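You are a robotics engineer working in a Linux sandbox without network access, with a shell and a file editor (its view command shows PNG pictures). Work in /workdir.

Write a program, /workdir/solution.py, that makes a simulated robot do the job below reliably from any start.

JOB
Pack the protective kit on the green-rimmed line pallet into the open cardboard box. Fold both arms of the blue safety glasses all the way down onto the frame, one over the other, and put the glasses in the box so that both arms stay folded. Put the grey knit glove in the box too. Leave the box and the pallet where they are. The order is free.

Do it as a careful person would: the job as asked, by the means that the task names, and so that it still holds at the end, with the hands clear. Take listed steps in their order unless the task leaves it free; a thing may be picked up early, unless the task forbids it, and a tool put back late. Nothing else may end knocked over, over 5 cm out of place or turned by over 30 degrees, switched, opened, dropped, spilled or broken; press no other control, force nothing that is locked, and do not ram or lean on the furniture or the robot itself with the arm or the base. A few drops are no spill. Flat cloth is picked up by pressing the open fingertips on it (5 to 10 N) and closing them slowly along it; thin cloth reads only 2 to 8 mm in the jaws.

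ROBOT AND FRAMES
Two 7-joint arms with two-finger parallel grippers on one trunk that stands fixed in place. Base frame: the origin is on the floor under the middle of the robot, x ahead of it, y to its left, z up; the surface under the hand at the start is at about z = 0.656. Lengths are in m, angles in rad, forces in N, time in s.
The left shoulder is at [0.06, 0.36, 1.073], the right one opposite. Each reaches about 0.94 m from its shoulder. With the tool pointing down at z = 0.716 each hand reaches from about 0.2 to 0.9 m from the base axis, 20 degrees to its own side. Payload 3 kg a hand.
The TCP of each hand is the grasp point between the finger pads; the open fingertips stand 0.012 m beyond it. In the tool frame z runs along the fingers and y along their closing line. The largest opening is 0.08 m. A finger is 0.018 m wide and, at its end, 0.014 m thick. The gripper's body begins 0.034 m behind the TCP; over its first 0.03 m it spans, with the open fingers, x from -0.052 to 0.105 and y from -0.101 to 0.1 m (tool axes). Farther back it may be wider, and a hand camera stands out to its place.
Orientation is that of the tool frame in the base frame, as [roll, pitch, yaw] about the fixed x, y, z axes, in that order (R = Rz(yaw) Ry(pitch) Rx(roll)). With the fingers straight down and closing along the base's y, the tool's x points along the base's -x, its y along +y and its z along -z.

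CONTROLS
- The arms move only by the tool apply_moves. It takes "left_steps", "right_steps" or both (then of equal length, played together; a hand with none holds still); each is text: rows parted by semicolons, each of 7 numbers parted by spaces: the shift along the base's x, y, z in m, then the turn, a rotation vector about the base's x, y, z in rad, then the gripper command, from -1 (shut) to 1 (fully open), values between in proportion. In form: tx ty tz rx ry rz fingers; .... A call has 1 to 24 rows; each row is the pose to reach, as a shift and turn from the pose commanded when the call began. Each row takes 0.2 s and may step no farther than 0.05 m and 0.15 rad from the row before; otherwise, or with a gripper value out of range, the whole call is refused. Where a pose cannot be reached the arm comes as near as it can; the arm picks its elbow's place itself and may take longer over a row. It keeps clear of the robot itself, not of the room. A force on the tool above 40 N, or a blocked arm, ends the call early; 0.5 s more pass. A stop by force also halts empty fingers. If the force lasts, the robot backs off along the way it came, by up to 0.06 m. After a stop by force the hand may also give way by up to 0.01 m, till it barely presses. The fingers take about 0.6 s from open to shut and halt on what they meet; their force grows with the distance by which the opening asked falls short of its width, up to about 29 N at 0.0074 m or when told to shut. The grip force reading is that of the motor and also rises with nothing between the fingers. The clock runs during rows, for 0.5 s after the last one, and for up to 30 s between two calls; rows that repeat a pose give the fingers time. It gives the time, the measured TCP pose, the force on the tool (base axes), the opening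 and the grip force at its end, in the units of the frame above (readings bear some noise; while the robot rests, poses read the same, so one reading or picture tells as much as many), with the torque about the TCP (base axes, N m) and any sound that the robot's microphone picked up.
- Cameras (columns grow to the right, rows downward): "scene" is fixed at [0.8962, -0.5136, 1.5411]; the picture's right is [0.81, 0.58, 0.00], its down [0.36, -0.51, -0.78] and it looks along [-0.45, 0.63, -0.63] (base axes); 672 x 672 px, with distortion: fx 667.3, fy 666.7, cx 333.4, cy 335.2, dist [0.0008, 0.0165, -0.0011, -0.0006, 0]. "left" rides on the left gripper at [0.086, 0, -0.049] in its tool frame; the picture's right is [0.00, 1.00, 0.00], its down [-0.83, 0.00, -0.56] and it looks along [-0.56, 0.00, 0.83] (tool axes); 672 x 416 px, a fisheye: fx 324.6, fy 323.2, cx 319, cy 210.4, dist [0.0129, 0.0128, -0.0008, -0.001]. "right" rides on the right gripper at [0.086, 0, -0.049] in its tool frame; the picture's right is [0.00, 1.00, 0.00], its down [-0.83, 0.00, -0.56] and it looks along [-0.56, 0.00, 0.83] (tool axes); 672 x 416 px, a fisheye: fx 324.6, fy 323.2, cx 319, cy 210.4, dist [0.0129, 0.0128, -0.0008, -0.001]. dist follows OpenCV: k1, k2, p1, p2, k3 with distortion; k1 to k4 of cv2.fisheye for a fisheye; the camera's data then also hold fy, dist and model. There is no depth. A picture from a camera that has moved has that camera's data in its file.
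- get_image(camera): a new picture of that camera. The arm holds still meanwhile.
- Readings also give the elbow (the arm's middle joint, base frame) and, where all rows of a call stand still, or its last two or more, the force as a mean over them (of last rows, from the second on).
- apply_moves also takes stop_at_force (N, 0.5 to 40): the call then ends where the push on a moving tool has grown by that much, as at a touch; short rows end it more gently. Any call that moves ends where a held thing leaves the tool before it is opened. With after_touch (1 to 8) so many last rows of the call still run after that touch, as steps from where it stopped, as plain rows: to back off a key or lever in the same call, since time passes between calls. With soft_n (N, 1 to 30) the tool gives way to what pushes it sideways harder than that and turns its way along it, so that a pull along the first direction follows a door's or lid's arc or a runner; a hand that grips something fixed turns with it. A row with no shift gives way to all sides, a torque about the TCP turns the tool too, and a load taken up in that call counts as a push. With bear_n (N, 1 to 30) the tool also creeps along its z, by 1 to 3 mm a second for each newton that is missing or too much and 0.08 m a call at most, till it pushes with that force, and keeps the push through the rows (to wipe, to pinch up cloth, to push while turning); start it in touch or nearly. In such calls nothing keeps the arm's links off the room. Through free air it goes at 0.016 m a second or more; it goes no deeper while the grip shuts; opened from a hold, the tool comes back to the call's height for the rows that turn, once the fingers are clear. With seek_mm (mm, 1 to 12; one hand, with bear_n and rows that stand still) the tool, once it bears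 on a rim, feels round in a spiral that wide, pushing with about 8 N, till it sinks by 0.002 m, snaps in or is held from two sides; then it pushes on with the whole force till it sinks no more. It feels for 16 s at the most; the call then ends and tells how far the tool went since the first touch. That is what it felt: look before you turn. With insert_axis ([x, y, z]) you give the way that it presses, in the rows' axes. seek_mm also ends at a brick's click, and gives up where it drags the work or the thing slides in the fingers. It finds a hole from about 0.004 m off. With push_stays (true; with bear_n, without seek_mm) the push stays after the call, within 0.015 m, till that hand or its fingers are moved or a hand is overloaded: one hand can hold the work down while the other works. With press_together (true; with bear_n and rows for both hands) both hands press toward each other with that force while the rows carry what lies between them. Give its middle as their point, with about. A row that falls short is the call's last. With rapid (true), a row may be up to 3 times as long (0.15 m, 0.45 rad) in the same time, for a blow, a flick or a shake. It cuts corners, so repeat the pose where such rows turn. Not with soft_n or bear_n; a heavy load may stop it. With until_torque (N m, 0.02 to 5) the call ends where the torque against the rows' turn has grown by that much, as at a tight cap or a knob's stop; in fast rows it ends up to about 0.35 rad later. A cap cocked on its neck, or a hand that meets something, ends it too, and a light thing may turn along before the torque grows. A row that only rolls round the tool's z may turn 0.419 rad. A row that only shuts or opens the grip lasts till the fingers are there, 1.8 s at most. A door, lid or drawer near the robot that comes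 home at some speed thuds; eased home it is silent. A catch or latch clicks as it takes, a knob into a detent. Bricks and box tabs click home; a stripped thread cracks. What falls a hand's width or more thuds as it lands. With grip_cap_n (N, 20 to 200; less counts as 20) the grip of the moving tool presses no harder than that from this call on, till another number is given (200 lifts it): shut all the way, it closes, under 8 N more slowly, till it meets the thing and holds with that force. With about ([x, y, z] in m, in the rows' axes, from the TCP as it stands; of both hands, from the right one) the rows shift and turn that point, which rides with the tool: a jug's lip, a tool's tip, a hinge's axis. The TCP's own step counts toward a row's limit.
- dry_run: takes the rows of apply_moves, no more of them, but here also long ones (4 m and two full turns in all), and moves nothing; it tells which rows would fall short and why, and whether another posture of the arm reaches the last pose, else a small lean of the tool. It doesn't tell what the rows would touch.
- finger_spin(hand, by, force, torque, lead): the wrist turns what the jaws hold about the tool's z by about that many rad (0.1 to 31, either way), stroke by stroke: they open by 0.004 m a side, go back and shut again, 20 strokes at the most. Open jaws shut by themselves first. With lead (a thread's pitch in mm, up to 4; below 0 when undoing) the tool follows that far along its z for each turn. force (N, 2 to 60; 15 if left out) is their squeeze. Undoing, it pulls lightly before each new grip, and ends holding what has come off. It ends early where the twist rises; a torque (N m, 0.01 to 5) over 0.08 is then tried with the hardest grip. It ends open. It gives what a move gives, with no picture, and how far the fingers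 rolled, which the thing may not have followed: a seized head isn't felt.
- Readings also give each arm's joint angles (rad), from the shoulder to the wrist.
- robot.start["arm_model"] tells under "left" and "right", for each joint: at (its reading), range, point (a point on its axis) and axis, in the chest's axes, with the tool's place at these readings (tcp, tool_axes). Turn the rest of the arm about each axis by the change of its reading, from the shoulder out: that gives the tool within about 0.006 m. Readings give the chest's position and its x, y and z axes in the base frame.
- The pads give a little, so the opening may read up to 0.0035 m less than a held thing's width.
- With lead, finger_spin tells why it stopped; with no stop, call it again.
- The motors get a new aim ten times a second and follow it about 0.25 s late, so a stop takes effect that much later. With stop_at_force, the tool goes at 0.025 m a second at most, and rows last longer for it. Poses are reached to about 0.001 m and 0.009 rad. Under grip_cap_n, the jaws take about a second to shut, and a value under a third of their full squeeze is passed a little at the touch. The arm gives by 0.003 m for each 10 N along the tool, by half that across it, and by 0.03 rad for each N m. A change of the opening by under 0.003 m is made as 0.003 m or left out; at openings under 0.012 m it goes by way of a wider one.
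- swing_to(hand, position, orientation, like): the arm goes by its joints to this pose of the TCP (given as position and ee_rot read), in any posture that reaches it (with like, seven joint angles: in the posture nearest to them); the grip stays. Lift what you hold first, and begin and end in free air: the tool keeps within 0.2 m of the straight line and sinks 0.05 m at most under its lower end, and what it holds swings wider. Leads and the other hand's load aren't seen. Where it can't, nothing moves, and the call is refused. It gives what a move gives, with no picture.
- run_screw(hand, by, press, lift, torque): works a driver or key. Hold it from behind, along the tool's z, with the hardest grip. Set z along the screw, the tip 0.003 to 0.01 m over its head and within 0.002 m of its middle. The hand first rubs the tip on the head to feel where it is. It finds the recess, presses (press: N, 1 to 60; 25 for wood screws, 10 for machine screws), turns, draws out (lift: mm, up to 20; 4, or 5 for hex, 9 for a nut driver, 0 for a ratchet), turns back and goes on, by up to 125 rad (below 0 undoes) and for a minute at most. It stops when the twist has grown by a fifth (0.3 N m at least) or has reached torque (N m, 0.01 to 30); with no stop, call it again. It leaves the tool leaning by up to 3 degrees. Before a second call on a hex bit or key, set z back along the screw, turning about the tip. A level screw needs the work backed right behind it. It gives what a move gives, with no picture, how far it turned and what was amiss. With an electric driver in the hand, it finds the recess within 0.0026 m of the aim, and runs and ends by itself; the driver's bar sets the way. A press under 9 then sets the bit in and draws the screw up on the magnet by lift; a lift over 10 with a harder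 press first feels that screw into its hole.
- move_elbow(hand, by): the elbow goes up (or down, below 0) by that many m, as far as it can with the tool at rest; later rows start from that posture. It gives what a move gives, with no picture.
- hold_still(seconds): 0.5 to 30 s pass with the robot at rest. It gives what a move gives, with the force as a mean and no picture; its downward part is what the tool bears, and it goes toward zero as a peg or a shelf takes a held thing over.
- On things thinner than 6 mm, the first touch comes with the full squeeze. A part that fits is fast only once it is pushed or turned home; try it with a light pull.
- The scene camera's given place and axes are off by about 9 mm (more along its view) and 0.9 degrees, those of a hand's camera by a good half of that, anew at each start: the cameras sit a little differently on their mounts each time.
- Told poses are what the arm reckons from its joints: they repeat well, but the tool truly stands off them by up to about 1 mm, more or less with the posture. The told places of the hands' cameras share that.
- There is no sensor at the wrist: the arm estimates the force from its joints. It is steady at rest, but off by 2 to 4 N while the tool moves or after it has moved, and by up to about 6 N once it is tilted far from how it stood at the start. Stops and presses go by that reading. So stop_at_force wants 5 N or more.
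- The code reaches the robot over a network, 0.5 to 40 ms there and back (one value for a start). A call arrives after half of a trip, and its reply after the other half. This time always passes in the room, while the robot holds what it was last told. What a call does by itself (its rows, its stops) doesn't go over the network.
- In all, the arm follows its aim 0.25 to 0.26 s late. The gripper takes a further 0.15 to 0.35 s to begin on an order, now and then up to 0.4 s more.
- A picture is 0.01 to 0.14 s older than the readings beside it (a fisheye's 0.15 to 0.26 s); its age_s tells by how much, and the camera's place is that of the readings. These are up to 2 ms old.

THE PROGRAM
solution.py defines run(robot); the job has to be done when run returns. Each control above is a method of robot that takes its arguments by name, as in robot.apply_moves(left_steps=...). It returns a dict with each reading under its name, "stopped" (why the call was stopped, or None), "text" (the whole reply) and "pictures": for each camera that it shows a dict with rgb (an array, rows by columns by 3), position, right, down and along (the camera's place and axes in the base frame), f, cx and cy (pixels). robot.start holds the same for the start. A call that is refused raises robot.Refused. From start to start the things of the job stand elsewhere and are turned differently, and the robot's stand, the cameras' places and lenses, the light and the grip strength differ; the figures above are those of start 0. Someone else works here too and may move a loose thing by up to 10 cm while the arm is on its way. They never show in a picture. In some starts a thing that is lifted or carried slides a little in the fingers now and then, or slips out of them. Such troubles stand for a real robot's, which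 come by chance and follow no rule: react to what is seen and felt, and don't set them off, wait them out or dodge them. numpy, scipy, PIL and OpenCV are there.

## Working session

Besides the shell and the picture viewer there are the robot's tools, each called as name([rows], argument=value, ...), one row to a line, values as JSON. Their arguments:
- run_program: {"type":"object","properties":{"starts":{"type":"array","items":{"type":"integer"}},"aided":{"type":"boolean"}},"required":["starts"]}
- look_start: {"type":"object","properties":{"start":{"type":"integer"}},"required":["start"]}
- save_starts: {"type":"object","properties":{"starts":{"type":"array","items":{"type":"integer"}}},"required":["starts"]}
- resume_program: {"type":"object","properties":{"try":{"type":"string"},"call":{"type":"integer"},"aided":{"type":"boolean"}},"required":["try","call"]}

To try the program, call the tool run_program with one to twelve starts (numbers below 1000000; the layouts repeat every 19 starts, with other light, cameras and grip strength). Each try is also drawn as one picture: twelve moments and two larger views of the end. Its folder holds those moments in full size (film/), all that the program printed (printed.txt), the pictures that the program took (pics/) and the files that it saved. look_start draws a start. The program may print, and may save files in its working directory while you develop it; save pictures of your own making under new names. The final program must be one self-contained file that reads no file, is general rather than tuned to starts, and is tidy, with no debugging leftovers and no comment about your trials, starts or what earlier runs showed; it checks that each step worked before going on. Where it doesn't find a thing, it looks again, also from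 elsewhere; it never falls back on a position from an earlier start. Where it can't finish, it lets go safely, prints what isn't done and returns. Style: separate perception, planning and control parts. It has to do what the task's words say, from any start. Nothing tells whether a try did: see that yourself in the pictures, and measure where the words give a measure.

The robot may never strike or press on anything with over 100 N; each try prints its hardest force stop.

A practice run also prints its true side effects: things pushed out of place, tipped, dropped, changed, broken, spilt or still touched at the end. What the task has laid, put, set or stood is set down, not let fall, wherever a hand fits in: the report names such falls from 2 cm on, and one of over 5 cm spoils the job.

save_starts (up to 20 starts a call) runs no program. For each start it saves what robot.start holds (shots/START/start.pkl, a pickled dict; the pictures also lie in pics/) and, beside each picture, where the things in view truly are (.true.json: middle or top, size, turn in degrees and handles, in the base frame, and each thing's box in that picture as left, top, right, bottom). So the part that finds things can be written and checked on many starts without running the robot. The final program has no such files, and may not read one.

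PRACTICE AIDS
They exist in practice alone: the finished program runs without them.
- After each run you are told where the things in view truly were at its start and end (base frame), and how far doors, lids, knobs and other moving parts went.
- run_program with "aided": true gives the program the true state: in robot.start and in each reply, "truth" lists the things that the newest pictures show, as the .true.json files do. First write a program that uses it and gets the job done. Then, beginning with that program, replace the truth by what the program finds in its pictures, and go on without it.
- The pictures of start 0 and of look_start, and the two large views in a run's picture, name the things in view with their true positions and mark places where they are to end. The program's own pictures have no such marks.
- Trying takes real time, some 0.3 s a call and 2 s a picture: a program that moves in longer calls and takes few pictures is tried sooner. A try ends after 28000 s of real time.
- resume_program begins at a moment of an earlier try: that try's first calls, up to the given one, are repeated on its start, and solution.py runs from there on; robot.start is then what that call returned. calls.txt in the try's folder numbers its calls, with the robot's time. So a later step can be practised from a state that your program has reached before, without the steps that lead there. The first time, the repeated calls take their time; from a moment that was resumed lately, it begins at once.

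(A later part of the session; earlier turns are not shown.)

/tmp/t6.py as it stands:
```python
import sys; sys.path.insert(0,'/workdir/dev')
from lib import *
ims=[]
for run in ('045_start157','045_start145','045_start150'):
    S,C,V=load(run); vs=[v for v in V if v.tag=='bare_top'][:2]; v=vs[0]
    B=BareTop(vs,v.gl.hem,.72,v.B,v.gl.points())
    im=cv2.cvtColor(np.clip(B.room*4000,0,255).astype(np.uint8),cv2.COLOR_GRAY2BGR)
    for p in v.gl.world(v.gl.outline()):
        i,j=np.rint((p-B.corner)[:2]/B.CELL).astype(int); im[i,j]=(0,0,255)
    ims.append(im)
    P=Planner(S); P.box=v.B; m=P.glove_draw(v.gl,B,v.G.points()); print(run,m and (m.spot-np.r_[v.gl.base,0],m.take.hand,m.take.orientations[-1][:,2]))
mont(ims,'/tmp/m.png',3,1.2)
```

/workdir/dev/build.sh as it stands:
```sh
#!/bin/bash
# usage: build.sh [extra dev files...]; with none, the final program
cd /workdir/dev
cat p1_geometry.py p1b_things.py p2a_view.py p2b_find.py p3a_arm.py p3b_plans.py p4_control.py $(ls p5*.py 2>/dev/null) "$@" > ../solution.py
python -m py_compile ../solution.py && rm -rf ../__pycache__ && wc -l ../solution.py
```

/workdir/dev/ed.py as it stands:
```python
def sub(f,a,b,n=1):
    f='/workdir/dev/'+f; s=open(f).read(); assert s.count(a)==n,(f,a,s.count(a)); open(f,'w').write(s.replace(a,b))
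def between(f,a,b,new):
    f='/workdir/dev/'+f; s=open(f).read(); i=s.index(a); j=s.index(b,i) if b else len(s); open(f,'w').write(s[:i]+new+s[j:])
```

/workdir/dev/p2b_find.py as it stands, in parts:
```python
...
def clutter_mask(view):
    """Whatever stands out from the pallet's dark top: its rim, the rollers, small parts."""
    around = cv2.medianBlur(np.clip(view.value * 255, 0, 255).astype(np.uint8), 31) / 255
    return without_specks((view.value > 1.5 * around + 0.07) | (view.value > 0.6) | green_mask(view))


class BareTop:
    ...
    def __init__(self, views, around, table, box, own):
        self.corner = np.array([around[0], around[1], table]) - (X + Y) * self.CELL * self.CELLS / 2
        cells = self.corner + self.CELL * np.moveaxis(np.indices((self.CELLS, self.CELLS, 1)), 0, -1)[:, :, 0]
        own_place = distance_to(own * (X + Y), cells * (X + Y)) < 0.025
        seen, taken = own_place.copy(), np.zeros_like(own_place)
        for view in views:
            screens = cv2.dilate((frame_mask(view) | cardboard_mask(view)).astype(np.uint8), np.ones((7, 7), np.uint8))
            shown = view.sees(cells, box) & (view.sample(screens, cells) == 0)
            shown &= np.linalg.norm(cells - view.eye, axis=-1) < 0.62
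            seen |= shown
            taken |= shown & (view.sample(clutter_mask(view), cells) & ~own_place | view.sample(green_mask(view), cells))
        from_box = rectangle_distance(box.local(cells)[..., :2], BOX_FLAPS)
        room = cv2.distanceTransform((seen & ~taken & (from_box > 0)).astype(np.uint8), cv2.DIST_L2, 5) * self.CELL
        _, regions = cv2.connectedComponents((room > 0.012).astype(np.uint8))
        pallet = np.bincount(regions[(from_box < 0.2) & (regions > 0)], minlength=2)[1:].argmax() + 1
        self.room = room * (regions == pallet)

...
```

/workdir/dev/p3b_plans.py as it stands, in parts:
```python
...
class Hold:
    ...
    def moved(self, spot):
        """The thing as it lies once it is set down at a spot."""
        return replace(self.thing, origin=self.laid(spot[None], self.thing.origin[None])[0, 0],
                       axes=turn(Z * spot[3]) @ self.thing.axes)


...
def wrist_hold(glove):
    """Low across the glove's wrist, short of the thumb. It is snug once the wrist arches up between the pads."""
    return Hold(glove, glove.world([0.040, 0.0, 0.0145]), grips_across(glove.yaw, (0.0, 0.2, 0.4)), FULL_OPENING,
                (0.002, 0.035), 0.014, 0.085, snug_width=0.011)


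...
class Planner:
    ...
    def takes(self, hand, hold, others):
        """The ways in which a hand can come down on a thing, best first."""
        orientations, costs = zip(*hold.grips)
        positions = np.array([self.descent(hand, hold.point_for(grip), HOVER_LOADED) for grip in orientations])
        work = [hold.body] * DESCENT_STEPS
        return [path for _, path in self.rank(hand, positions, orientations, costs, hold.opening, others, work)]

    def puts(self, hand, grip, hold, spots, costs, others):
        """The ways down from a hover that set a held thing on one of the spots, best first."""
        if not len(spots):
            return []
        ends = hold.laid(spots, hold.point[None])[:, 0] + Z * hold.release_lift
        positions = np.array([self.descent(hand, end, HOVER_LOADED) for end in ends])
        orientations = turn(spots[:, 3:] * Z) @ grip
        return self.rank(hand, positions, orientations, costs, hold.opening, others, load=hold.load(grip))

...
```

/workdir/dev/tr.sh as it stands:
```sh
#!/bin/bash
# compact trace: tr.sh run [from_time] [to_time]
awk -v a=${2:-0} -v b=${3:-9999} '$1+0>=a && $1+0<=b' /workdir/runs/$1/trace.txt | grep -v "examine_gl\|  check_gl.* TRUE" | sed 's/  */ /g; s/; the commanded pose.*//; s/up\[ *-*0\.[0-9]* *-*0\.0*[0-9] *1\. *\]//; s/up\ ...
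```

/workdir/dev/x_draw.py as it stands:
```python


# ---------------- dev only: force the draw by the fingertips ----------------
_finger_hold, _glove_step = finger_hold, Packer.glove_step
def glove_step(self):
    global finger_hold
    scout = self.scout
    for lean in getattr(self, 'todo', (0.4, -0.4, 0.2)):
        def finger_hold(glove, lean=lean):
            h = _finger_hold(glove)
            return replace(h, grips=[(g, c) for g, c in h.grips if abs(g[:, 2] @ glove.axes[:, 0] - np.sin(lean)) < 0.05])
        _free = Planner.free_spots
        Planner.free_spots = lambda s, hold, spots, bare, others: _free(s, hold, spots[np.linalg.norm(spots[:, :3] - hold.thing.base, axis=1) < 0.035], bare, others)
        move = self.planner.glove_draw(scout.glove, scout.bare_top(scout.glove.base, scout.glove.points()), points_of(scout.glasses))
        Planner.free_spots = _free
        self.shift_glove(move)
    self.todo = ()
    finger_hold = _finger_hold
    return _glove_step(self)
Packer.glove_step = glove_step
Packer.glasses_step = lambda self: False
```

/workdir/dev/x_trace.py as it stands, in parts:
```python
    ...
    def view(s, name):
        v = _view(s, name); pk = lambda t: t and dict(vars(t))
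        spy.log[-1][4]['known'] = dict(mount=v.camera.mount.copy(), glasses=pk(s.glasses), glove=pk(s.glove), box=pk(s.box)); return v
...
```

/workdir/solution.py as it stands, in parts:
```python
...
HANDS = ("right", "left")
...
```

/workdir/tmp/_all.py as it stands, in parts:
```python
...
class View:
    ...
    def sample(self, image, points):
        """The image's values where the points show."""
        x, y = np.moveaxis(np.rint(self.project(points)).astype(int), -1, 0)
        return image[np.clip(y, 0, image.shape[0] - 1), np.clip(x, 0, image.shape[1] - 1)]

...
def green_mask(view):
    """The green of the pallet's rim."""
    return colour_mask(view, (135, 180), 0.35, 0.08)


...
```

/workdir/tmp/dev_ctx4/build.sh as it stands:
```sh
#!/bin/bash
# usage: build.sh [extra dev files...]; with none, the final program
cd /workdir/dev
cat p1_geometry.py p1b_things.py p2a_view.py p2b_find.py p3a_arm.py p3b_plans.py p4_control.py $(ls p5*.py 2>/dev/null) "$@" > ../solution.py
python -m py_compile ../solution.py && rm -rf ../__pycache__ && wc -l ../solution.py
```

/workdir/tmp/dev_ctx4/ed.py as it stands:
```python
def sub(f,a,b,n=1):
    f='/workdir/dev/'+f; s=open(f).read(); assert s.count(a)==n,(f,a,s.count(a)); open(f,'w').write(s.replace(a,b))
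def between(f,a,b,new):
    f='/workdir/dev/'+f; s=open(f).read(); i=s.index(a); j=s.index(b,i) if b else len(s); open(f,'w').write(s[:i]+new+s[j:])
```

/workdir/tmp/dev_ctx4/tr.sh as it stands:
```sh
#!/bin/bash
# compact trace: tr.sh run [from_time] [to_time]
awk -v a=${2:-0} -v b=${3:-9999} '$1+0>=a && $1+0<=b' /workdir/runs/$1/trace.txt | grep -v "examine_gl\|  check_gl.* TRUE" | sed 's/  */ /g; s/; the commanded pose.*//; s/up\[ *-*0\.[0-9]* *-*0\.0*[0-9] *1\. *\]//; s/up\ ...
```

View /tmp/m.png

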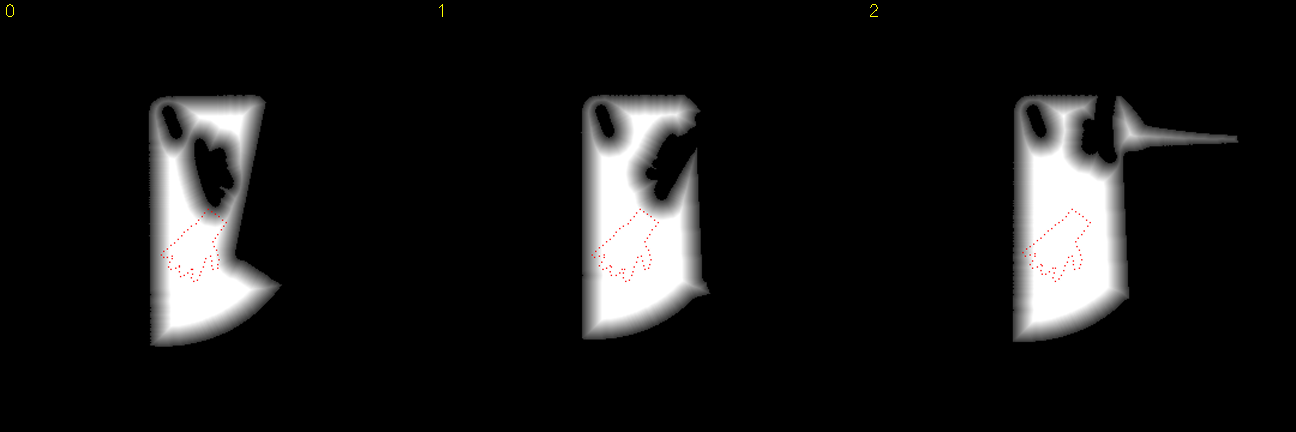

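```bash
cd /workdir/dev && python - <<'EOF'
from ed import *
sub('p2b_find.py','''(view.sample(clutter_mask(view), cells) & ~own_place | view.sample(green_mask(view), cells))''','''view.sample(clutter_mask(view), cells) & (~own_place | view.sample(green_mask(view), cells))''')
sub('x_draw.py','< 0.035','< 0.045')
EOF
python /tmp/t6.py; cd ..; dev/build.sh x_draw.py x_log.py x_trace.py
```

```text
045_start157 (array([ 0.032, -0.024,  0.   ,  0.   ]), 'right', array([ 0.,  0., -1.]))
045_start145 (array([ 0.04, -0.01,  0.  ,  0.2 ]), 'right', array([ 0.,  0., -1.]))
045_start150 (array([ 0.039, -0.011,  0.   ,  0.2  ]), 'right', array([ 0.,  0., -1.]))
2035 ../solution.py
```

run_program(starts=[157,145,150], aided=true)

```text
start 157: the program ran to its end; ended at 226 s after 145 calls; force stops 0; side effects: none; picture: runs/046_start157/film.png
truly, at the start (base frame, m): glasses left arm middle [0.622, -0.096, 0.82], turned to 0.0 degrees (shut 0.0, open 88.0); glasses right arm middle [0.485, -0.139, 0.82], turned to 0.0 degrees (shut 0.0, open 88.0); safety glasses middle [0.55, -0.103, 0.74], turned -166.0 degrees; open carton top [0.59, 0.152, 0.726], turned 168.0 degrees; knit glove middle [0.738, -0.153, 0.733]; open cardboard box middle [0.589, 0.155, 0.84], turned 168.0 degrees
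truly, at the end (base frame, m): glasses left arm middle [0.622, -0.096, 0.82], turned to 0.0 degrees (shut 0.0, open 88.0); glasses right arm middle [0.485, -0.139, 0.82], turned to 0.0 degrees (shut 0.0, open 88.0); safety glasses middle [0.55, -0.103, 0.74], turned -166.0 degrees; open carton top [0.59, 0.152, 0.726], turned 168.0 degrees; knit glove middle [0.641, 0.166, 0.739]; open cardboard box middle [0.589, 0.155, 0.84], turned 168.0 degrees
truly, parts that move: glasses left arm turns from 0 (shut) to 88 (open) degrees: 0 at the start, 0 to 0 on the way, 0 at the end; glasses right arm turns from 0 (shut) to 88 (open) degrees: 0 at the start, 0 to 0 on the way, 0 at the end; first pallet turntable turns from 0 (shut) to 360 (open) degrees: 0 at the start, 0 to 0 on the way, 0 at the end; conveyor roller turns from 0 (shut) to 360 (open) degrees: 0 at the start, 0 to 0 on the way, 0 at the end; conveyor roller turns from 0 (shut) to 360 (open) degrees: 0 at the start, 0 to 0 on the way, 0 at the end; conveyor roller turns from 0 (shut) to 360 (open) degrees: 0 at the start, 0 to 0 on the way, 0 at the end; conveyor roller turns from 0 (shut) to 360 (open) degrees: 0 at the start, 0 to 0 on the way, 0 at the end; conveyor roller turns from 0 (shut) to 360 (open) degrees: 0 at the start, 0 to 0 on the way, 0 at the end
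Not done: the glasses are not seen to be folded; the glasses are not seen in the box.

start 145: the program ran to its end; ended at 233 s after 144 calls; force stops 0; side effects: none; picture: runs/046_start145/film.png
truly, at the start (base frame, m): glasses left arm middle [0.425, 0.04, 0.82], turned to 0.0 degrees (shut 0.0, open 88.0); glasses right arm middle [0.552, -0.028, 0.82], turned to 0.0 degrees (shut 0.0, open 88.0); safety glasses middle [0.481, -0.007, 0.74], turned -31.0 degrees; open carton top [0.557, 0.245, 0.726], turned -178.0 degrees; knit glove middle [0.688, -0.103, 0.733]; open cardboard box middle [0.555, 0.248, 0.84], turned -178.0 degrees
truly, at the end (base frame, m): glasses left arm middle [0.425, 0.04, 0.82], turned to 0.0 degrees (shut 0.0, open 88.0); glasses right arm middle [0.552, -0.028, 0.82], turned to 0.0 degrees (shut 0.0, open 88.0); safety glasses middle [0.481, -0.007, 0.74], turned -31.0 degrees; open carton top [0.557, 0.245, 0.726], turned -178.0 degrees; knit glove middle [0.571, 0.215, 0.739]; open cardboard box middle [0.555, 0.248, 0.84], turned -178.0 degrees
truly, parts that move: glasses left arm turns from 0 (shut) to 88 (open) degrees: 0 at the start, 0 to 0 on the way, 0 at the end; glasses right arm turns from 0 (shut) to 88 (open) degrees: 0 at the start, 0 to 0 on the way, 0 at the end; first pallet turntable turns from 0 (shut) to 360 (open) degrees: 0 at the start, 0 to 0 on the way, -0 at the end; conveyor roller turns from 0 (shut) to 360 (open) degrees: 0 at the start, 0 to 0 on the way, 0 at the end; conveyor roller turns from 0 (shut) to 360 (open) degrees: 0 at the start, 0 to 0 on the way, 0 at the end; conveyor roller turns from 0 (shut) to 360 (open) degrees: 0 at the start, 0 to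 0 on the way, 0 at the end; conveyor roller turns from 0 (shut) to 360 (open) degrees: 0 at the start, 0 to 0 on the way, 0 at the end; conveyor roller turns from 0 (shut) to 360 (open) degrees: 0 at the start, 0 to 0 on the way, 0 at the end
Not done: the glasses are not seen to be folded; the glasses are not seen in the box.

start 150: the program ran to its end; ended at 232 s after 144 calls; force stops 0; side effects: none; picture: runs/046_start150/film.png
truly, at the start (base frame, m): glasses left arm middle [0.324, -0.058, 0.82], turned to 0.0 degrees (shut 0.0, open 88.0); glasses right arm middle [0.467, -0.04, 0.82], turned to 0.0 degrees (shut 0.0, open 88.0); safety glasses middle [0.396, -0.064, 0.74], turned 4.0 degrees; open carton top [0.661, 0.185, 0.726], turned -177.0 degrees; knit glove middle [0.688, -0.153, 0.733]; open cardboard box middle [0.659, 0.188, 0.84], turned -177.0 degrees
truly, at the end (base frame, m): glasses left arm middle [0.324, -0.058, 0.82], turned to 0.0 degrees (shut 0.0, open 88.0); glasses right arm middle [0.467, -0.04, 0.82], turned to 0.0 degrees (shut 0.0, open 88.0); safety glasses middle [0.396, -0.064, 0.74], turned 4.0 degrees; open carton top [0.661, 0.185, 0.726], turned -177.0 degrees; knit glove middle [0.615, 0.182, 0.739]; open cardboard box middle [0.659, 0.188, 0.84], turned -177.0 degrees
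truly, parts that move: glasses left arm turns from 0 (shut) to 88 (open) degrees: 0 at the start, 0 to 0 on the way, 0 at the end; glasses right arm turns from 0 (shut) to 88 (open) degrees: 0 at the start, 0 to 0 on the way, 0 at the end; first pallet turntable turns from 0 (shut) to 360 (open) degrees: 0 at the start, 0 to 0 on the way, -0 at the end; conveyor roller turns from 0 (shut) to 360 (open) degrees: 0 at the start, 0 to 0 on the way, 0 at the end; conveyor roller turns from 0 (shut) to 360 (open) degrees: 0 at the start, 0 to 0 on the way, 0 at the end; conveyor roller turns from 0 (shut) to 360 (open) degrees: 0 at the start, 0 to 0 on the way, 0 at the end; conveyor roller turns from 0 (shut) to 360 (open) degrees: 0 at the start, 0 to 0 on the way, 0 at the end; conveyor roller turns from 0 (shut) to 360 (open) degrees: 0 at the start, 0 to 0 on the way, 0 at the end
Not done: the glasses are not seen to be folded; the glasses are not seen in the box.
```

```bash
cd /workdir && for s in 157 145 150; do echo == $s; dev/tr.sh 046_start$s 45 | grep -v -E "bare_top|examine|measure_box|check_grip" | cut -c1-150; done
```

```text
== 157
 53.3 #43 >shift r[[ 0.799 -0.203 0.739] s0]r[[ 0.83 -0.228 0.749] s59] at[0.173 0.003 0.019] turn0
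 65.7 #51 feel False left0.0003 F[0.2, -2.4, -0.1] w0.0560 clr55
 67.0 #52 feel False left0.0006 F[-0.7, -2.1, 0.8] w0.0560 clr55
 69.9 #54 STOP stopped in row 1 (right hand): the held thing left the tool
 69.9 #54 grip w0.0123 z0.7391
 74.3 #56 feel False left0.0002 F[-1.0, -3.3, 0.0] w0.0123 clr76
 79.5 #60 grip w0.0000 z0.7890
 88.9 #65 track_glove off6mm/2d V[ 0.687 -0.127 0.72 ] y-36 t1 mid[ 0.759 -0.173 0.72 ] TRUE [0.766, -0.178, 0.733] pic13
119.1 #87 >shift r[[ 0.829 -0.227 0.739] s17]r[[ 0.86 -0.212 0.749] s71] at[0.173 0.003 0.019] turn11
132.1 #95 feel False left0.0008 F[-1.0, -1.6, 1.1] w0.0556 clr68
133.4 #96 feel False left0.0005 F[0.0, -1.7, 1.9] w0.0556 clr67
136.2 #98 grip w0.0109 z0.7384
141.0 #100 feel False left0.0005 F[-0.5, -1.8, 0.1] w0.0109 clr51
146.0 #104 grip w0.0000 z0.7886
157.1 #109 track_glove off2mm/-0d V[ 0.7 -0.141 0.72 ] y-25 t1 mid[ 0.779 -0.173 0.72 ] TRUE [0.787, -0.176, 0.733] pic21
165.1 #114 >carry r[[ 0.736 -0.158 0.735] s12]r[[0.593 0.144 0.754] s20] at[0.04 0. 0.014] turn43
181.0 #123 feel False left0.0003 F[0.6, -0.4, 1.0] w0.0798 clr27
182.3 #124 feel False left0.0005 F[0.4, -0.7, 0.5] w0.0798 clr27
188.5 #126 grip w0.0077 z0.7348
204.1 #132 feel False left0.0013 F[1.3, -2.2, 1.2] w0.0077 clr29
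218.2 #140 track_glove off2mm/-1d V[0.553 0.131 0.726] y17 t1 mid[0.632 0.161 0.726] TRUE [0.641, 0.166, 0.739] pic26
223.5 #144 track_glasses off1mm/0d G[ 0.55 -0.102 0.72 ] y-166  f[0.3 0.4] TRUE [0.55, -0.103, 0.74] y-166.0 tilt0 f[0.0, 0.0] pic27
226.1 #145 END cpu 10
== 145
 49.9 #35 track_glove V[ 0.61 -0.05 0.72] y-38 t1 mid[ 0.68 -0.099 0.72 ] TRUE [0.688, -0.103, 0.733] pic8
 58.6 #43 >shift r[[ 0.748 -0.155 0.739] s14]r[[ 0.798 -0.15 0.749] s96] at[0.173 0.003 0.019] turn11
 71.0 #51 feel False left0.0003 F[-1.9, -2.5, 1.7] w0.0561 clr133
 72.2 #52 feel False left0.0003 F[-1.9, -3.3, 1.8] w0.0561 clr133
 74.9 #54 grip w0.0112 z0.7387
 79.3 #56 feel False left0.0014 F[-0.8, -2.3, 0.9] w0.0112 clr130
 84.8 #60 grip w0.0000 z0.7897
 94.1 #65 track_glove off6mm/1d V[ 0.638 -0.079 0.72 ] y-25 t1 mid[ 0.717 -0.111 0.72 ] TRUE [0.726, -0.113, 0.733] pic13
123.0 #87 >shift r[[ 0.795 -0.151 0.739] s17]r[[ 0.827 -0.1 0.749] s101] at[0.173 0.003 0.019] turn23
136.3 #95 feel False left0.0006 F[0.4, -1.6, 1.8] w0.0555 clr134
137.6 #96 feel False left0.0010 F[1.5, -1.6, 1.9] w0.0555 clr133
139.7 #97 STOP stopped in row 1 (right hand): the held thing left the tool
140.4 #98 grip w0.0118 z0.7384
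145.0 #100 feel False left0.0004 F[-0.2, -1.1, 1.2] w0.0118 clr98
149.9 #104 grip w0.0000 z0.7887
161.6 #109 track_glove off4mm/-3d V[ 0.651 -0.093 0.72 ] y-5 t1 mid[ 0.737 -0.096 0.72 ] TRUE [0.747, -0.092, 0.733] pic21
169.7 #114 >carry l[[ 0.691 -0.097 0.734] s17]l[[0.612 0.251 0.754] s20] at[ 0.04 -0. 0.014] turn-142
183.2 #122 feel False left0.0005 F[0.2, -0.5, -0.5] w0.0800 clr42
184.3 #123 feel False left0.0007 F[-1.0, -2.3, 1.0] w0.0800 clr41
189.3 #125 grip w0.0043 z0.7343
209.4 #132 feel False left0.0008 F[-1.4, -1.7, 3.2] w0.0043 clr18
221.5 #139 track_glove off5mm/-1d V[0.647 0.268 0.726] y-148 t1 mid[0.577 0.219 0.726] TRUE [0.571, 0.215, 0.739] pic26
228.8 #143 track_glasses off0mm/0d G[ 0.48 -0.01 0.72] y-31  f[-0.3 -0.2] TRUE [0.481, -0.007, 0.74] y-31.0 tilt0 f[0.0, 0.0] pic27
232.7 #144 END cpu 17
== 150
 45.4 #35 track_glove V[ 0.612 -0.102 0.72 ] y-38 t1 mid[ 0.682 -0.151 0.72 ] TRUE [0.688, -0.153, 0.733] pic8
 53.8 #43 >shift r[[ 0.749 -0.207 0.739] s14]r[[ 0.791 -0.165 0.749] s99] at[0.173 0.003 0.019] turn23
 66.2 #51 feel False left0.0007 F[0.6, 1.1, 1.5] w0.0562 clr123
 67.5 #52 feel False left0.0005 F[1.2, 0.9, 1.6] w0.0562 clr123
 70.3 #54 grip w0.0115 z0.7388
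 75.0 #56 feel False left0.0003 F[1.3, -0.2, 1.6] w0.0115 clr86
 80.1 #60 grip w0.0000 z0.7895
 91.9 #65 track_glove off9mm/-4d V[ 0.622 -0.113 0.72 ] y-20 t1 mid[ 0.704 -0.137 0.72 ] TRUE [0.712, -0.135, 0.733] pic13
122.8 #87 >shift r[[ 0.786 -0.168 0.739] s17]r[[ 0.805 -0.175 0.749] s102] at[0.173 0.003 0.019] turn0
136.3 #95 feel False left0.0006 F[0.7, -0.3, 3.2] w0.0558 clr87
137.6 #96 feel False left0.0015 F[1.5, 0.3, 4.2] w0.0558 clr87
141.0 #97 STOP stopped in row 1 (right hand): the held thing left the tool
141.7 #98 grip w0.0126 z0.7402
146.4 #100 feel False left0.0007 F[0.5, -0.4, 1.7] w0.0126 clr92
152.0 #104 grip w0.0000 z0.7889
163.4 #109 track_glove off5mm/-0d V[ 0.637 -0.123 0.72 ] y-20 t1 mid[ 0.719 -0.147 0.72 ] TRUE [0.727, -0.146, 0.733] pic21
171.9 #114 >carry l[[ 0.675 -0.136 0.735] s17]l[[0.665 0.191 0.755] s17] at[0.04 0. 0.014] turn-157
188.8 #122 feel False left0.0010 F[1.5, -0.4, 0.7] w0.0799 clr30
189.9 #123 feel False left0.0010 F[1.1, -0.1, 1.3] w0.0799 clr30
193.1 #125 grip w0.0072 z0.7359
213.1 #132 feel False left0.0003 F[1.2, 0.5, -0.2] w0.0072 clr26
225.2 #139 track_glove off4mm/-0d V[0.708 0.19 0.726] y-177 t1 mid[0.623 0.181 0.726] TRUE [0.615, 0.182, 0.739] pic26
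229.6 #143 track_glasses off1mm/0d G[ 0.395 -0.066 0.72 ] y4  f[-0.6 -0.9] TRUE [0.396, -0.064, 0.74] y4.0 tilt0 f[0.0, 0.0] pic27
232.3 #144 END cpu 11
```

```bash
cd /workdir; dev/build.sh && diff final_v3.py.txt solution.py; awk 'length>125{print FILENAME": "FNR": "length}' solution.py; python -m pyflakes solution.py 2>&1 | head
```

```text
1926 ../solution.py
22a23
> NO_POINTS = np.zeros((0, 3))
77a79,82
> def distance_to(points, centres):
>     return cKDTree(points).query(centres)[0] if len(points) else np.full(centres.shape[:-1], np.inf)
> 
> 
766c771,774
<     """A map of the pallet's top around a place: how far each spot is from the rim or any thing."""
---
>     """A map of the pallet's top around a place: how far each spot is from the rim or any thing.
> 
>     The place of the thing whose points are given as `own` counts as bare.
>     """
769c777
<     def __init__(self, views, around, table, box):
---
>     def __init__(self, views, around, table, box, own):
772c780,781
<         seen, taken = np.zeros((2, self.CELLS, self.CELLS), bool)
---
>         own_place = distance_to(own * (X + Y), cells * (X + Y)) < 0.025
>         seen, taken = own_place.copy(), np.zeros_like(own_place)
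778c787
<             taken |= shown & view.sample(clutter_mask(view), cells)
---
>             taken |= shown & view.sample(clutter_mask(view), cells) & (~own_place | view.sample(green_mask(view), cells))
908d916
< NO_POINTS = np.zeros((0, 3))
948a957,958
>     closure: float = 0.0            # the opening that is asked for to hold it
>     clings: bool = False            # whether it may stay on the jaws once they are open
1025,1031c1035,1037
<     """Across the ends of the glove's fingers, to draw it away from the box."""
<     return Hold(glove, glove.world([0.160, -0.013 * glove.thumb, 0.015]), grips_across(glove.yaw, (0.0, 0.2, 0.4)),
<                 FULL_OPENING, (0.002, 0.045), 0.006, 0.02)
< 
< 
< def distance_to(points, centres):
<     return cKDTree(points).query(centres)[0] if len(points) else np.full(centres.shape[:-1], np.inf)
---
>     """Gently across the tips of the glove's two longest fingers; further in, a jaw would jam between two fingers."""
>     return Hold(glove, glove.world([0.173, 0.003 * glove.thumb, 0.019]), grips_across(glove.yaw, (0.0, 0.2, 0.4)),
>                 0.056, (0.002, 0.035), 0.010, 0.018, closure=0.012, clings=True)
1277a1284,1292
>     def free_spots(self, hold, spots, bare, others):
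>         """Those of the spots at which a thing lies on the bare pallet, and their costs."""
>         laid = hold.laid(spots, thinned(hold.body, 40))
>         room = np.minimum(bare.room_at(laid), distance_to(others, laid) - 0.02).min(axis=1)
>         costs = (0.04 * np.linalg.norm(spots[:, :3] - hold.thing.base, axis=1) + 0.003 * np.abs(spots[:, 3])
>                  - 0.5 * np.minimum(room, 0.04) - 0.2 * np.minimum(self.box.wall_distance(laid).min(axis=1), 0.12)
>                  - 0.3 * np.minimum(distance_to(self.edge, laid).min(axis=1), EDGE_GAP))
>         return spots[room > 0.015], costs[room > 0.015]
> 
1282,1288c1297
<         spots = grid + [*hold.thing.base, 0.0]
<         laid = hold.laid(spots, thinned(hold.body, 40))
<         room = np.minimum(bare.room_at(laid), distance_to(others, laid) - 0.02).min(axis=1)
<         costs = (0.04 * np.linalg.norm(grid[:, :2], axis=1) + 0.003 * np.abs(grid[:, 3]) - 0.5 * np.minimum(room, 0.04)
<                  - 0.2 * np.minimum(self.box.wall_distance(laid).min(axis=1), 0.12)
<                  - 0.3 * np.minimum(distance_to(self.edge, laid).min(axis=1), EDGE_GAP))
<         spots, costs = spots[room > 0.015], costs[room > 0.015]
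---
>         spots, costs = self.free_spots(hold, grid + [*hold.thing.base, 0.0], bare, others)
1310,1312c1319,1320
<     def make_room(self, holds, packing_hold, bare, others, workable):
<         """A move, by one of the holds, to a spot on the pallet where the thing is `workable`, or None."""
<         spots, costs = self.pallet_spots(packing_hold, bare, others)
---
>     def shift_to(self, holds, spots, costs, others, workable):
>         """A move, by one of the holds, to one of the spots at which the thing is `workable`, or None."""
1321a1330,1352
>     def glasses_shift(self, glasses, bare, others):
>         """A move that takes the glasses to where they can be folded and packed, or None."""
>         holds = [arm_hold(glasses, arm) for arm in glasses.raised_arms] + frame_holds(glasses)
>         return self.shift_to(holds, *self.pallet_spots(frame_holds(glasses)[0], bare, others), others,
>                              lambda moved: self.glasses_workable(moved, others))
> 
>     def glove_shift(self, glove, bare, others):
>         """A move that takes the glove, by its wrist, to where it can be packed, or None."""
>         hold = wrist_hold(glove)
>         return self.shift_to([hold], *self.pallet_spots(hold, bare, others), others,
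>                              lambda moved: self.pack([wrist_hold(moved)], others) is not None)
> 
>     def glove_draw(self, glove, bare, others):
>         """A move that draws the glove along by its fingers, the cuff trailing, until its wrist is free; or None."""
>         hold, wrist = finger_hold(glove), wrist_hold(glove).point * (X + Y) + glove.base * Z
>         spots = np.array([[*(wrist + turn(spin * Z) @ (glove.base - wrist) + pull * heading(glove.yaw + spin)), spin]
>                           for spin, pull in product(np.arange(-4, 5) * 0.2, np.arange(1, 6) * 0.02)])
>         spots, costs = self.free_spots(hold, spots, bare, others)
>         ease = np.array([max((take.score for hand in HANDS for take in self.takes(hand, wrist_hold(hold.moved(spot)), others)),
>                              default=-np.inf) for spot in spots])
>         free = np.isfinite(ease)
>         return self.shift_to([hold], spots[free], (costs - ease)[free], others, lambda moved: True)
> 
1334a1366
> EMPTY_WIDTH = 0.0015        # shut jaws that read less hold nothing
1390,1391c1422,1423
<     def grip(self, hand):
<         """Shut the jaws, and wait until they have sunk into what they hold."""
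---
>     def grip(self, hand, closure):
>         """Close the jaws, and wait until they have sunk into what they hold."""
1394c1426
<             self.jaws(hand, 0.0)
---
>             self.jaws(hand, closure)
1491c1523
<         self.rig.grip(hand)
---
>         self.rig.grip(hand, hold.closure)
1496c1528
<                 self.rig.grip(hand)
---
>                 self.rig.grip(hand, hold.closure)
1500c1532
<         return self.rig.openings[hand] == 0 and hold.widths[0] < self.rig.width(hand) < hold.widths[1]
---
>         return self.rig.openings[hand] == hold.closure and hold.widths[0] < self.rig.width(hand) < hold.widths[1]
1514c1546
<     def release(self, hand, hold):
---
>     def let_go(self, hand, hold):
1517a1550,1560
> 
>     def release(self, hand, hold):
>         """Let go and rise. A thing that may cling is felt for with the jaws, and set down again if it does."""
>         position = self.rig.pose(hand)[0]
>         self.let_go(hand, hold)
>         for _ in range(4 if hold.clings else 0):
>             self.rig.grip(hand, 0.0)
>             if self.rig.width(hand) < EMPTY_WIDTH:
>                 break
>             self.rig.feel(hand, position, 0.004)
>             self.let_go(hand, hold)
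1750c1793
<     def bare_top(self, place):
---
>     def bare_top(self, place, own=NO_POINTS):
1756c1799
<         return BareTop(views, place, self.table, self.box)
---
>         return BareTop(views, place, self.table, self.box, own)
1809,1812c1852,1853
<         scout, glasses, others = self.scout, self.scout.glasses, points_of(self.scout.glove)
<         holds = [arm_hold(glasses, arm) for arm in glasses.raised_arms] + frame_holds(glasses)
<         move = self.planner.make_room(holds, frame_holds(glasses)[0], scout.bare_top(glasses.base), others,
<                                       lambda moved: self.planner.glasses_workable(moved, others))
---
>         scout = self.scout
>         move = self.planner.glasses_shift(scout.glasses, scout.bare_top(scout.glasses.base), points_of(scout.glove))
1829,1834c1870,1871
<     def shift_glove(self):
<         """Move the glove to a place on the pallet from which it can be packed. Returns whether there was a way to."""
<         scout, glove, others = self.scout, self.scout.glove, points_of(self.scout.glasses)
<         holds = [wrist_hold(glove), finger_hold(glove)]
<         move = self.planner.make_room(holds, holds[0], scout.bare_top(glove.hem), others,
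<                                       lambda moved: self.planner.pack([wrist_hold(moved)], others) is not None)
---
>     def shift_glove(self, move):
>         """Move the glove over the pallet, if a move was found. Returns whether one was."""
1837,1840c1874,1876
<         self.pilot.shift(move, scout.check_glove)
<         self.glove_shifted = True
<         scout.track_glove(move.result)
<         scout.measure_box()                         # the pallet rolls easily
---
>         self.pilot.shift(move, self.scout.check_glove)
>         self.scout.track_glove(move.result)
>         self.scout.measure_box()                    # the pallet rolls easily
1845c1881
<         scout, glove = self.scout, self.scout.glove
---
>         scout, glove, others = self.scout, self.scout.glove, points_of(self.scout.glasses)
1848,1850c1884,1888
<         move = self.planner.pack([wrist_hold(glove)], points_of(scout.glasses))
<         if (move is None or (move.put.score < CROWDED_SCORE and not self.glove_shifted)) and self.shift_glove():
<             return True
---
>         move = self.planner.pack([wrist_hold(glove)], others)
>         if move is None or (move.put.score < CROWDED_SCORE and not self.glove_shifted):
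>             if self.shift_glove(self.planner.glove_shift(glove, scout.bare_top(glove.hem), others)):
>                 self.glove_shifted = True
>                 return True
1852c1890
<             return False
---
>             return self.shift_glove(self.planner.glove_draw(glove, scout.bare_top(glove.base, glove.points()), others))
solution.py: 1348: 127
python3.13: No module named pyflakes
```

```bash
cd /workdir/dev && python - <<'EOF'
from ed import *
sub('p3b_plans.py','''        ease = np.array([max((take.score for hand in HANDS for take in self.takes(hand, wrist_hold(hold.moved(spot)), others)),
                             default=-np.inf) for spot in spots])
''','''        ease = np.array([self.ease_of(wrist_hold(hold.moved(spot)), others) for spot in spots])
''')
sub('p3b_plans.py','''    def puts(self, hand, grip, hold, spots, costs, others):''','''    def ease_of(self, hold, others):
        """The score of the best way for either hand to take a thing; minus infinity if there is none."""
        return max((take.score for hand in HANDS for take in self.takes(hand, hold, others)), default=-np.inf)

    def puts(self, hand, grip, hold, spots, costs, others):''')
EOF
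python /tmp/t6.py; cd ..; dev/build.sh && cp solution.py final_v4.py.txt && awk 'length>122{print FNR": "length}' solution.py; grep -n -i -E "truth|open\(|imwrite|pickle|\.save|start [0-9]|trial" solution.py | head
```

```text
045_start157 (array([ 0.032, -0.024,  0.   ,  0.   ]), 'right', array([ 0.,  0., -1.]))
045_start145 (array([ 0.04, -0.01,  0.  ,  0.2 ]), 'right', array([ 0.,  0., -1.]))
045_start150 (array([ 0.039, -0.011,  0.   ,  0.2  ]), 'right', array([ 0.,  0., -1.]))
1929 ../solution.py
1449: 124
1665: 125
```

run_program(starts=[157,176,195])

```text
start 157: the program ran to its end; ended at 294 s after 174 calls; force stops 0; side effects: none; picture: runs/047_start157/film.png
truly, at the start (base frame, m): glasses left arm middle [0.622, -0.096, 0.82], turned to 0.0 degrees (shut 0.0, open 88.0); glasses right arm middle [0.485, -0.139, 0.82], turned to 0.0 degrees (shut 0.0, open 88.0); safety glasses middle [0.55, -0.103, 0.74], turned -166.0 degrees; open carton top [0.59, 0.152, 0.726], turned 168.0 degrees; knit glove middle [0.738, -0.153, 0.733]; open cardboard box middle [0.589, 0.155, 0.84], turned 168.0 degrees
truly, at the end (base frame, m): glasses left arm middle [0.51, 0.12, 0.769], turned to 88.0 degrees (shut 0.0, open 88.0); glasses right arm middle [0.521, 0.144, 0.769], turned to 88.0 degrees (shut 0.0, open 88.0); safety glasses middle [0.527, 0.122, 0.746], turned 47.0 degrees; open carton top [0.59, 0.152, 0.726], turned 168.0 degrees; knit glove middle [0.671, 0.107, 0.739]; open cardboard box middle [0.589, 0.155, 0.84], turned 168.0 degrees
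truly, parts that move: glasses left arm turns from 0 (shut) to 88 (open) degrees: 0 at the start, 0 to 88 on the way, 88 at the end; glasses right arm turns from 0 (shut) to 88 (open) degrees: 0 at the start, 0 to 88 on the way, 88 at the end; first pallet turntable turns from 0 (shut) to 360 (open) degrees: 0 at the start, 0 to 0 on the way, -0 at the end; conveyor roller turns from 0 (shut) to 360 (open) degrees: 0 at the start, 0 to 0.1 on the way, 0.1 at the end; conveyor roller turns from 0 (shut) to 360 (open) degrees: 0 at the start, 0 to 0.1 on the way, 0.1 at the end; conveyor roller turns from 0 (shut) to 360 (open) degrees: 0 at the start, 0 to 0.1 on the way, 0.1 at the end; conveyor roller turns from 0 (shut) to 360 (open) degrees: 0 at the start, 0 to 0.1 on the way, 0.1 at the end; conveyor roller turns from 0 (shut) to 360 (open) degrees: 0 at the start, 0 to 0 on the way, 0 at the end
The glasses are folded and packed, and so is the glove.

start 176: the program ran to its end; ended at 318 s after 188 calls; force stops 0; side effects: none; picture: runs/047_start176/film.png
truly, at the start (base frame, m): glasses left arm middle [0.622, -0.096, 0.82], turned to 0.0 degrees (shut 0.0, open 88.0); glasses right arm middle [0.485, -0.139, 0.82], turned to 0.0 degrees (shut 0.0, open 88.0); safety glasses middle [0.55, -0.103, 0.74], turned -166.0 degrees; open carton top [0.59, 0.152, 0.726], turned 168.0 degrees; knit glove middle [0.738, -0.153, 0.733]; open cardboard box middle [0.589, 0.155, 0.84], turned 168.0 degrees
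truly, at the end (base frame, m): glasses left arm middle [0.511, 0.119, 0.769], turned to 88.0 degrees (shut 0.0, open 88.0); glasses right arm middle [0.522, 0.143, 0.769], turned to 88.0 degrees (shut 0.0, open 88.0); safety glasses middle [0.528, 0.121, 0.746], turned 48.0 degrees; open carton top [0.59, 0.152, 0.726], turned 168.0 degrees; knit glove middle [0.657, 0.151, 0.739]; open cardboard box middle [0.589, 0.155, 0.84], turned 168.0 degrees
truly, parts that move: glasses left arm turns from 0 (shut) to 88 (open) degrees: 0 at the start, 0 to 88 on the way, 88 at the end; glasses right arm turns from 0 (shut) to 88 (open) degrees: 0 at the start, 0 to 88 on the way, 88 at the end; first pallet turntable turns from 0 (shut) to 360 (open) degrees: 0 at the start, 0 to 0 on the way, -0 at the end; conveyor roller turns from 0 (shut) to 360 (open) degrees: 0 at the start, 0 to 0 on the way, 0 at the end; conveyor roller turns from 0 (shut) to 360 (open) degrees: 0 at the start, 0 to 0 on the way, 0 at the end; conveyor roller turns from 0 (shut) to 360 (open) degrees: 0 at the start, 0 to 0 on the way, 0 at the end; conveyor roller turns from 0 (shut) to 360 (open) degrees: 0 at the start, 0 to 0 on the way, 0 at the end; conveyor roller turns from 0 (shut) to 360 (open) degrees: 0 at the start, 0 to 0 on the way, 0 at the end
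Looking again: the box is not where it was.
The glasses are folded and packed, and so is the glove.

start 195: the program ran to its end; ended at 284 s after 171 calls; force stops 0; side effects: none; picture: runs/047_start195/film.png
truly, at the start (base frame, m): glasses left arm middle [0.622, -0.096, 0.82], turned to 0.0 degrees (shut 0.0, open 88.0); glasses right arm middle [0.485, -0.139, 0.82], turned to 0.0 degrees (shut 0.0, open 88.0); safety glasses middle [0.55, -0.103, 0.74], turned -166.0 degrees; open carton top [0.59, 0.152, 0.726], turned 168.0 degrees; knit glove middle [0.738, -0.153, 0.733]; open cardboard box middle [0.589, 0.155, 0.84], turned 168.0 degrees
truly, at the end (base frame, m): glasses left arm middle [0.509, 0.122, 0.769], turned to 88.0 degrees (shut 0.0, open 88.0); glasses right arm middle [0.52, 0.146, 0.769], turned to 88.0 degrees (shut 0.0, open 88.0); safety glasses middle [0.526, 0.124, 0.746], turned 47.0 degrees; open carton top [0.59, 0.152, 0.726], turned 168.0 degrees; knit glove middle [0.65, 0.134, 0.739]; open cardboard box middle [0.589, 0.155, 0.84], turned 168.0 degrees
truly, parts that move: glasses left arm turns from 0 (shut) to 88 (open) degrees: 0 at the start, 0 to 88 on the way, 88 at the end; glasses right arm turns from 0 (shut) to 88 (open) degrees: 0 at the start, 0 to 88 on the way, 88 at the end; first pallet turntable turns from 0 (shut) to 360 (open) degrees: 0 at the start, 0 to 0 on the way, -0 at the end; conveyor roller turns from 0 (shut) to 360 (open) degrees: 0 at the start, 0 to 0 on the way, 0 at the end; conveyor roller turns from 0 (shut) to 360 (open) degrees: 0 at the start, 0 to 0.1 on the way, 0.1 at the end; conveyor roller turns from 0 (shut) to 360 (open) degrees: 0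 at the start, 0 to 0.1 on the way, 0.1 at the end; conveyor roller turns from 0 (shut) to 360 (open) degrees: 0 at the start, 0 to 0.1 on the way, 0.1 at the end; conveyor roller turns from 0 (shut) to 360 (open) degrees: 0 at the start, 0 to 0 on the way, 0 at the end
The glasses are folded and packed, and so is the glove.
```

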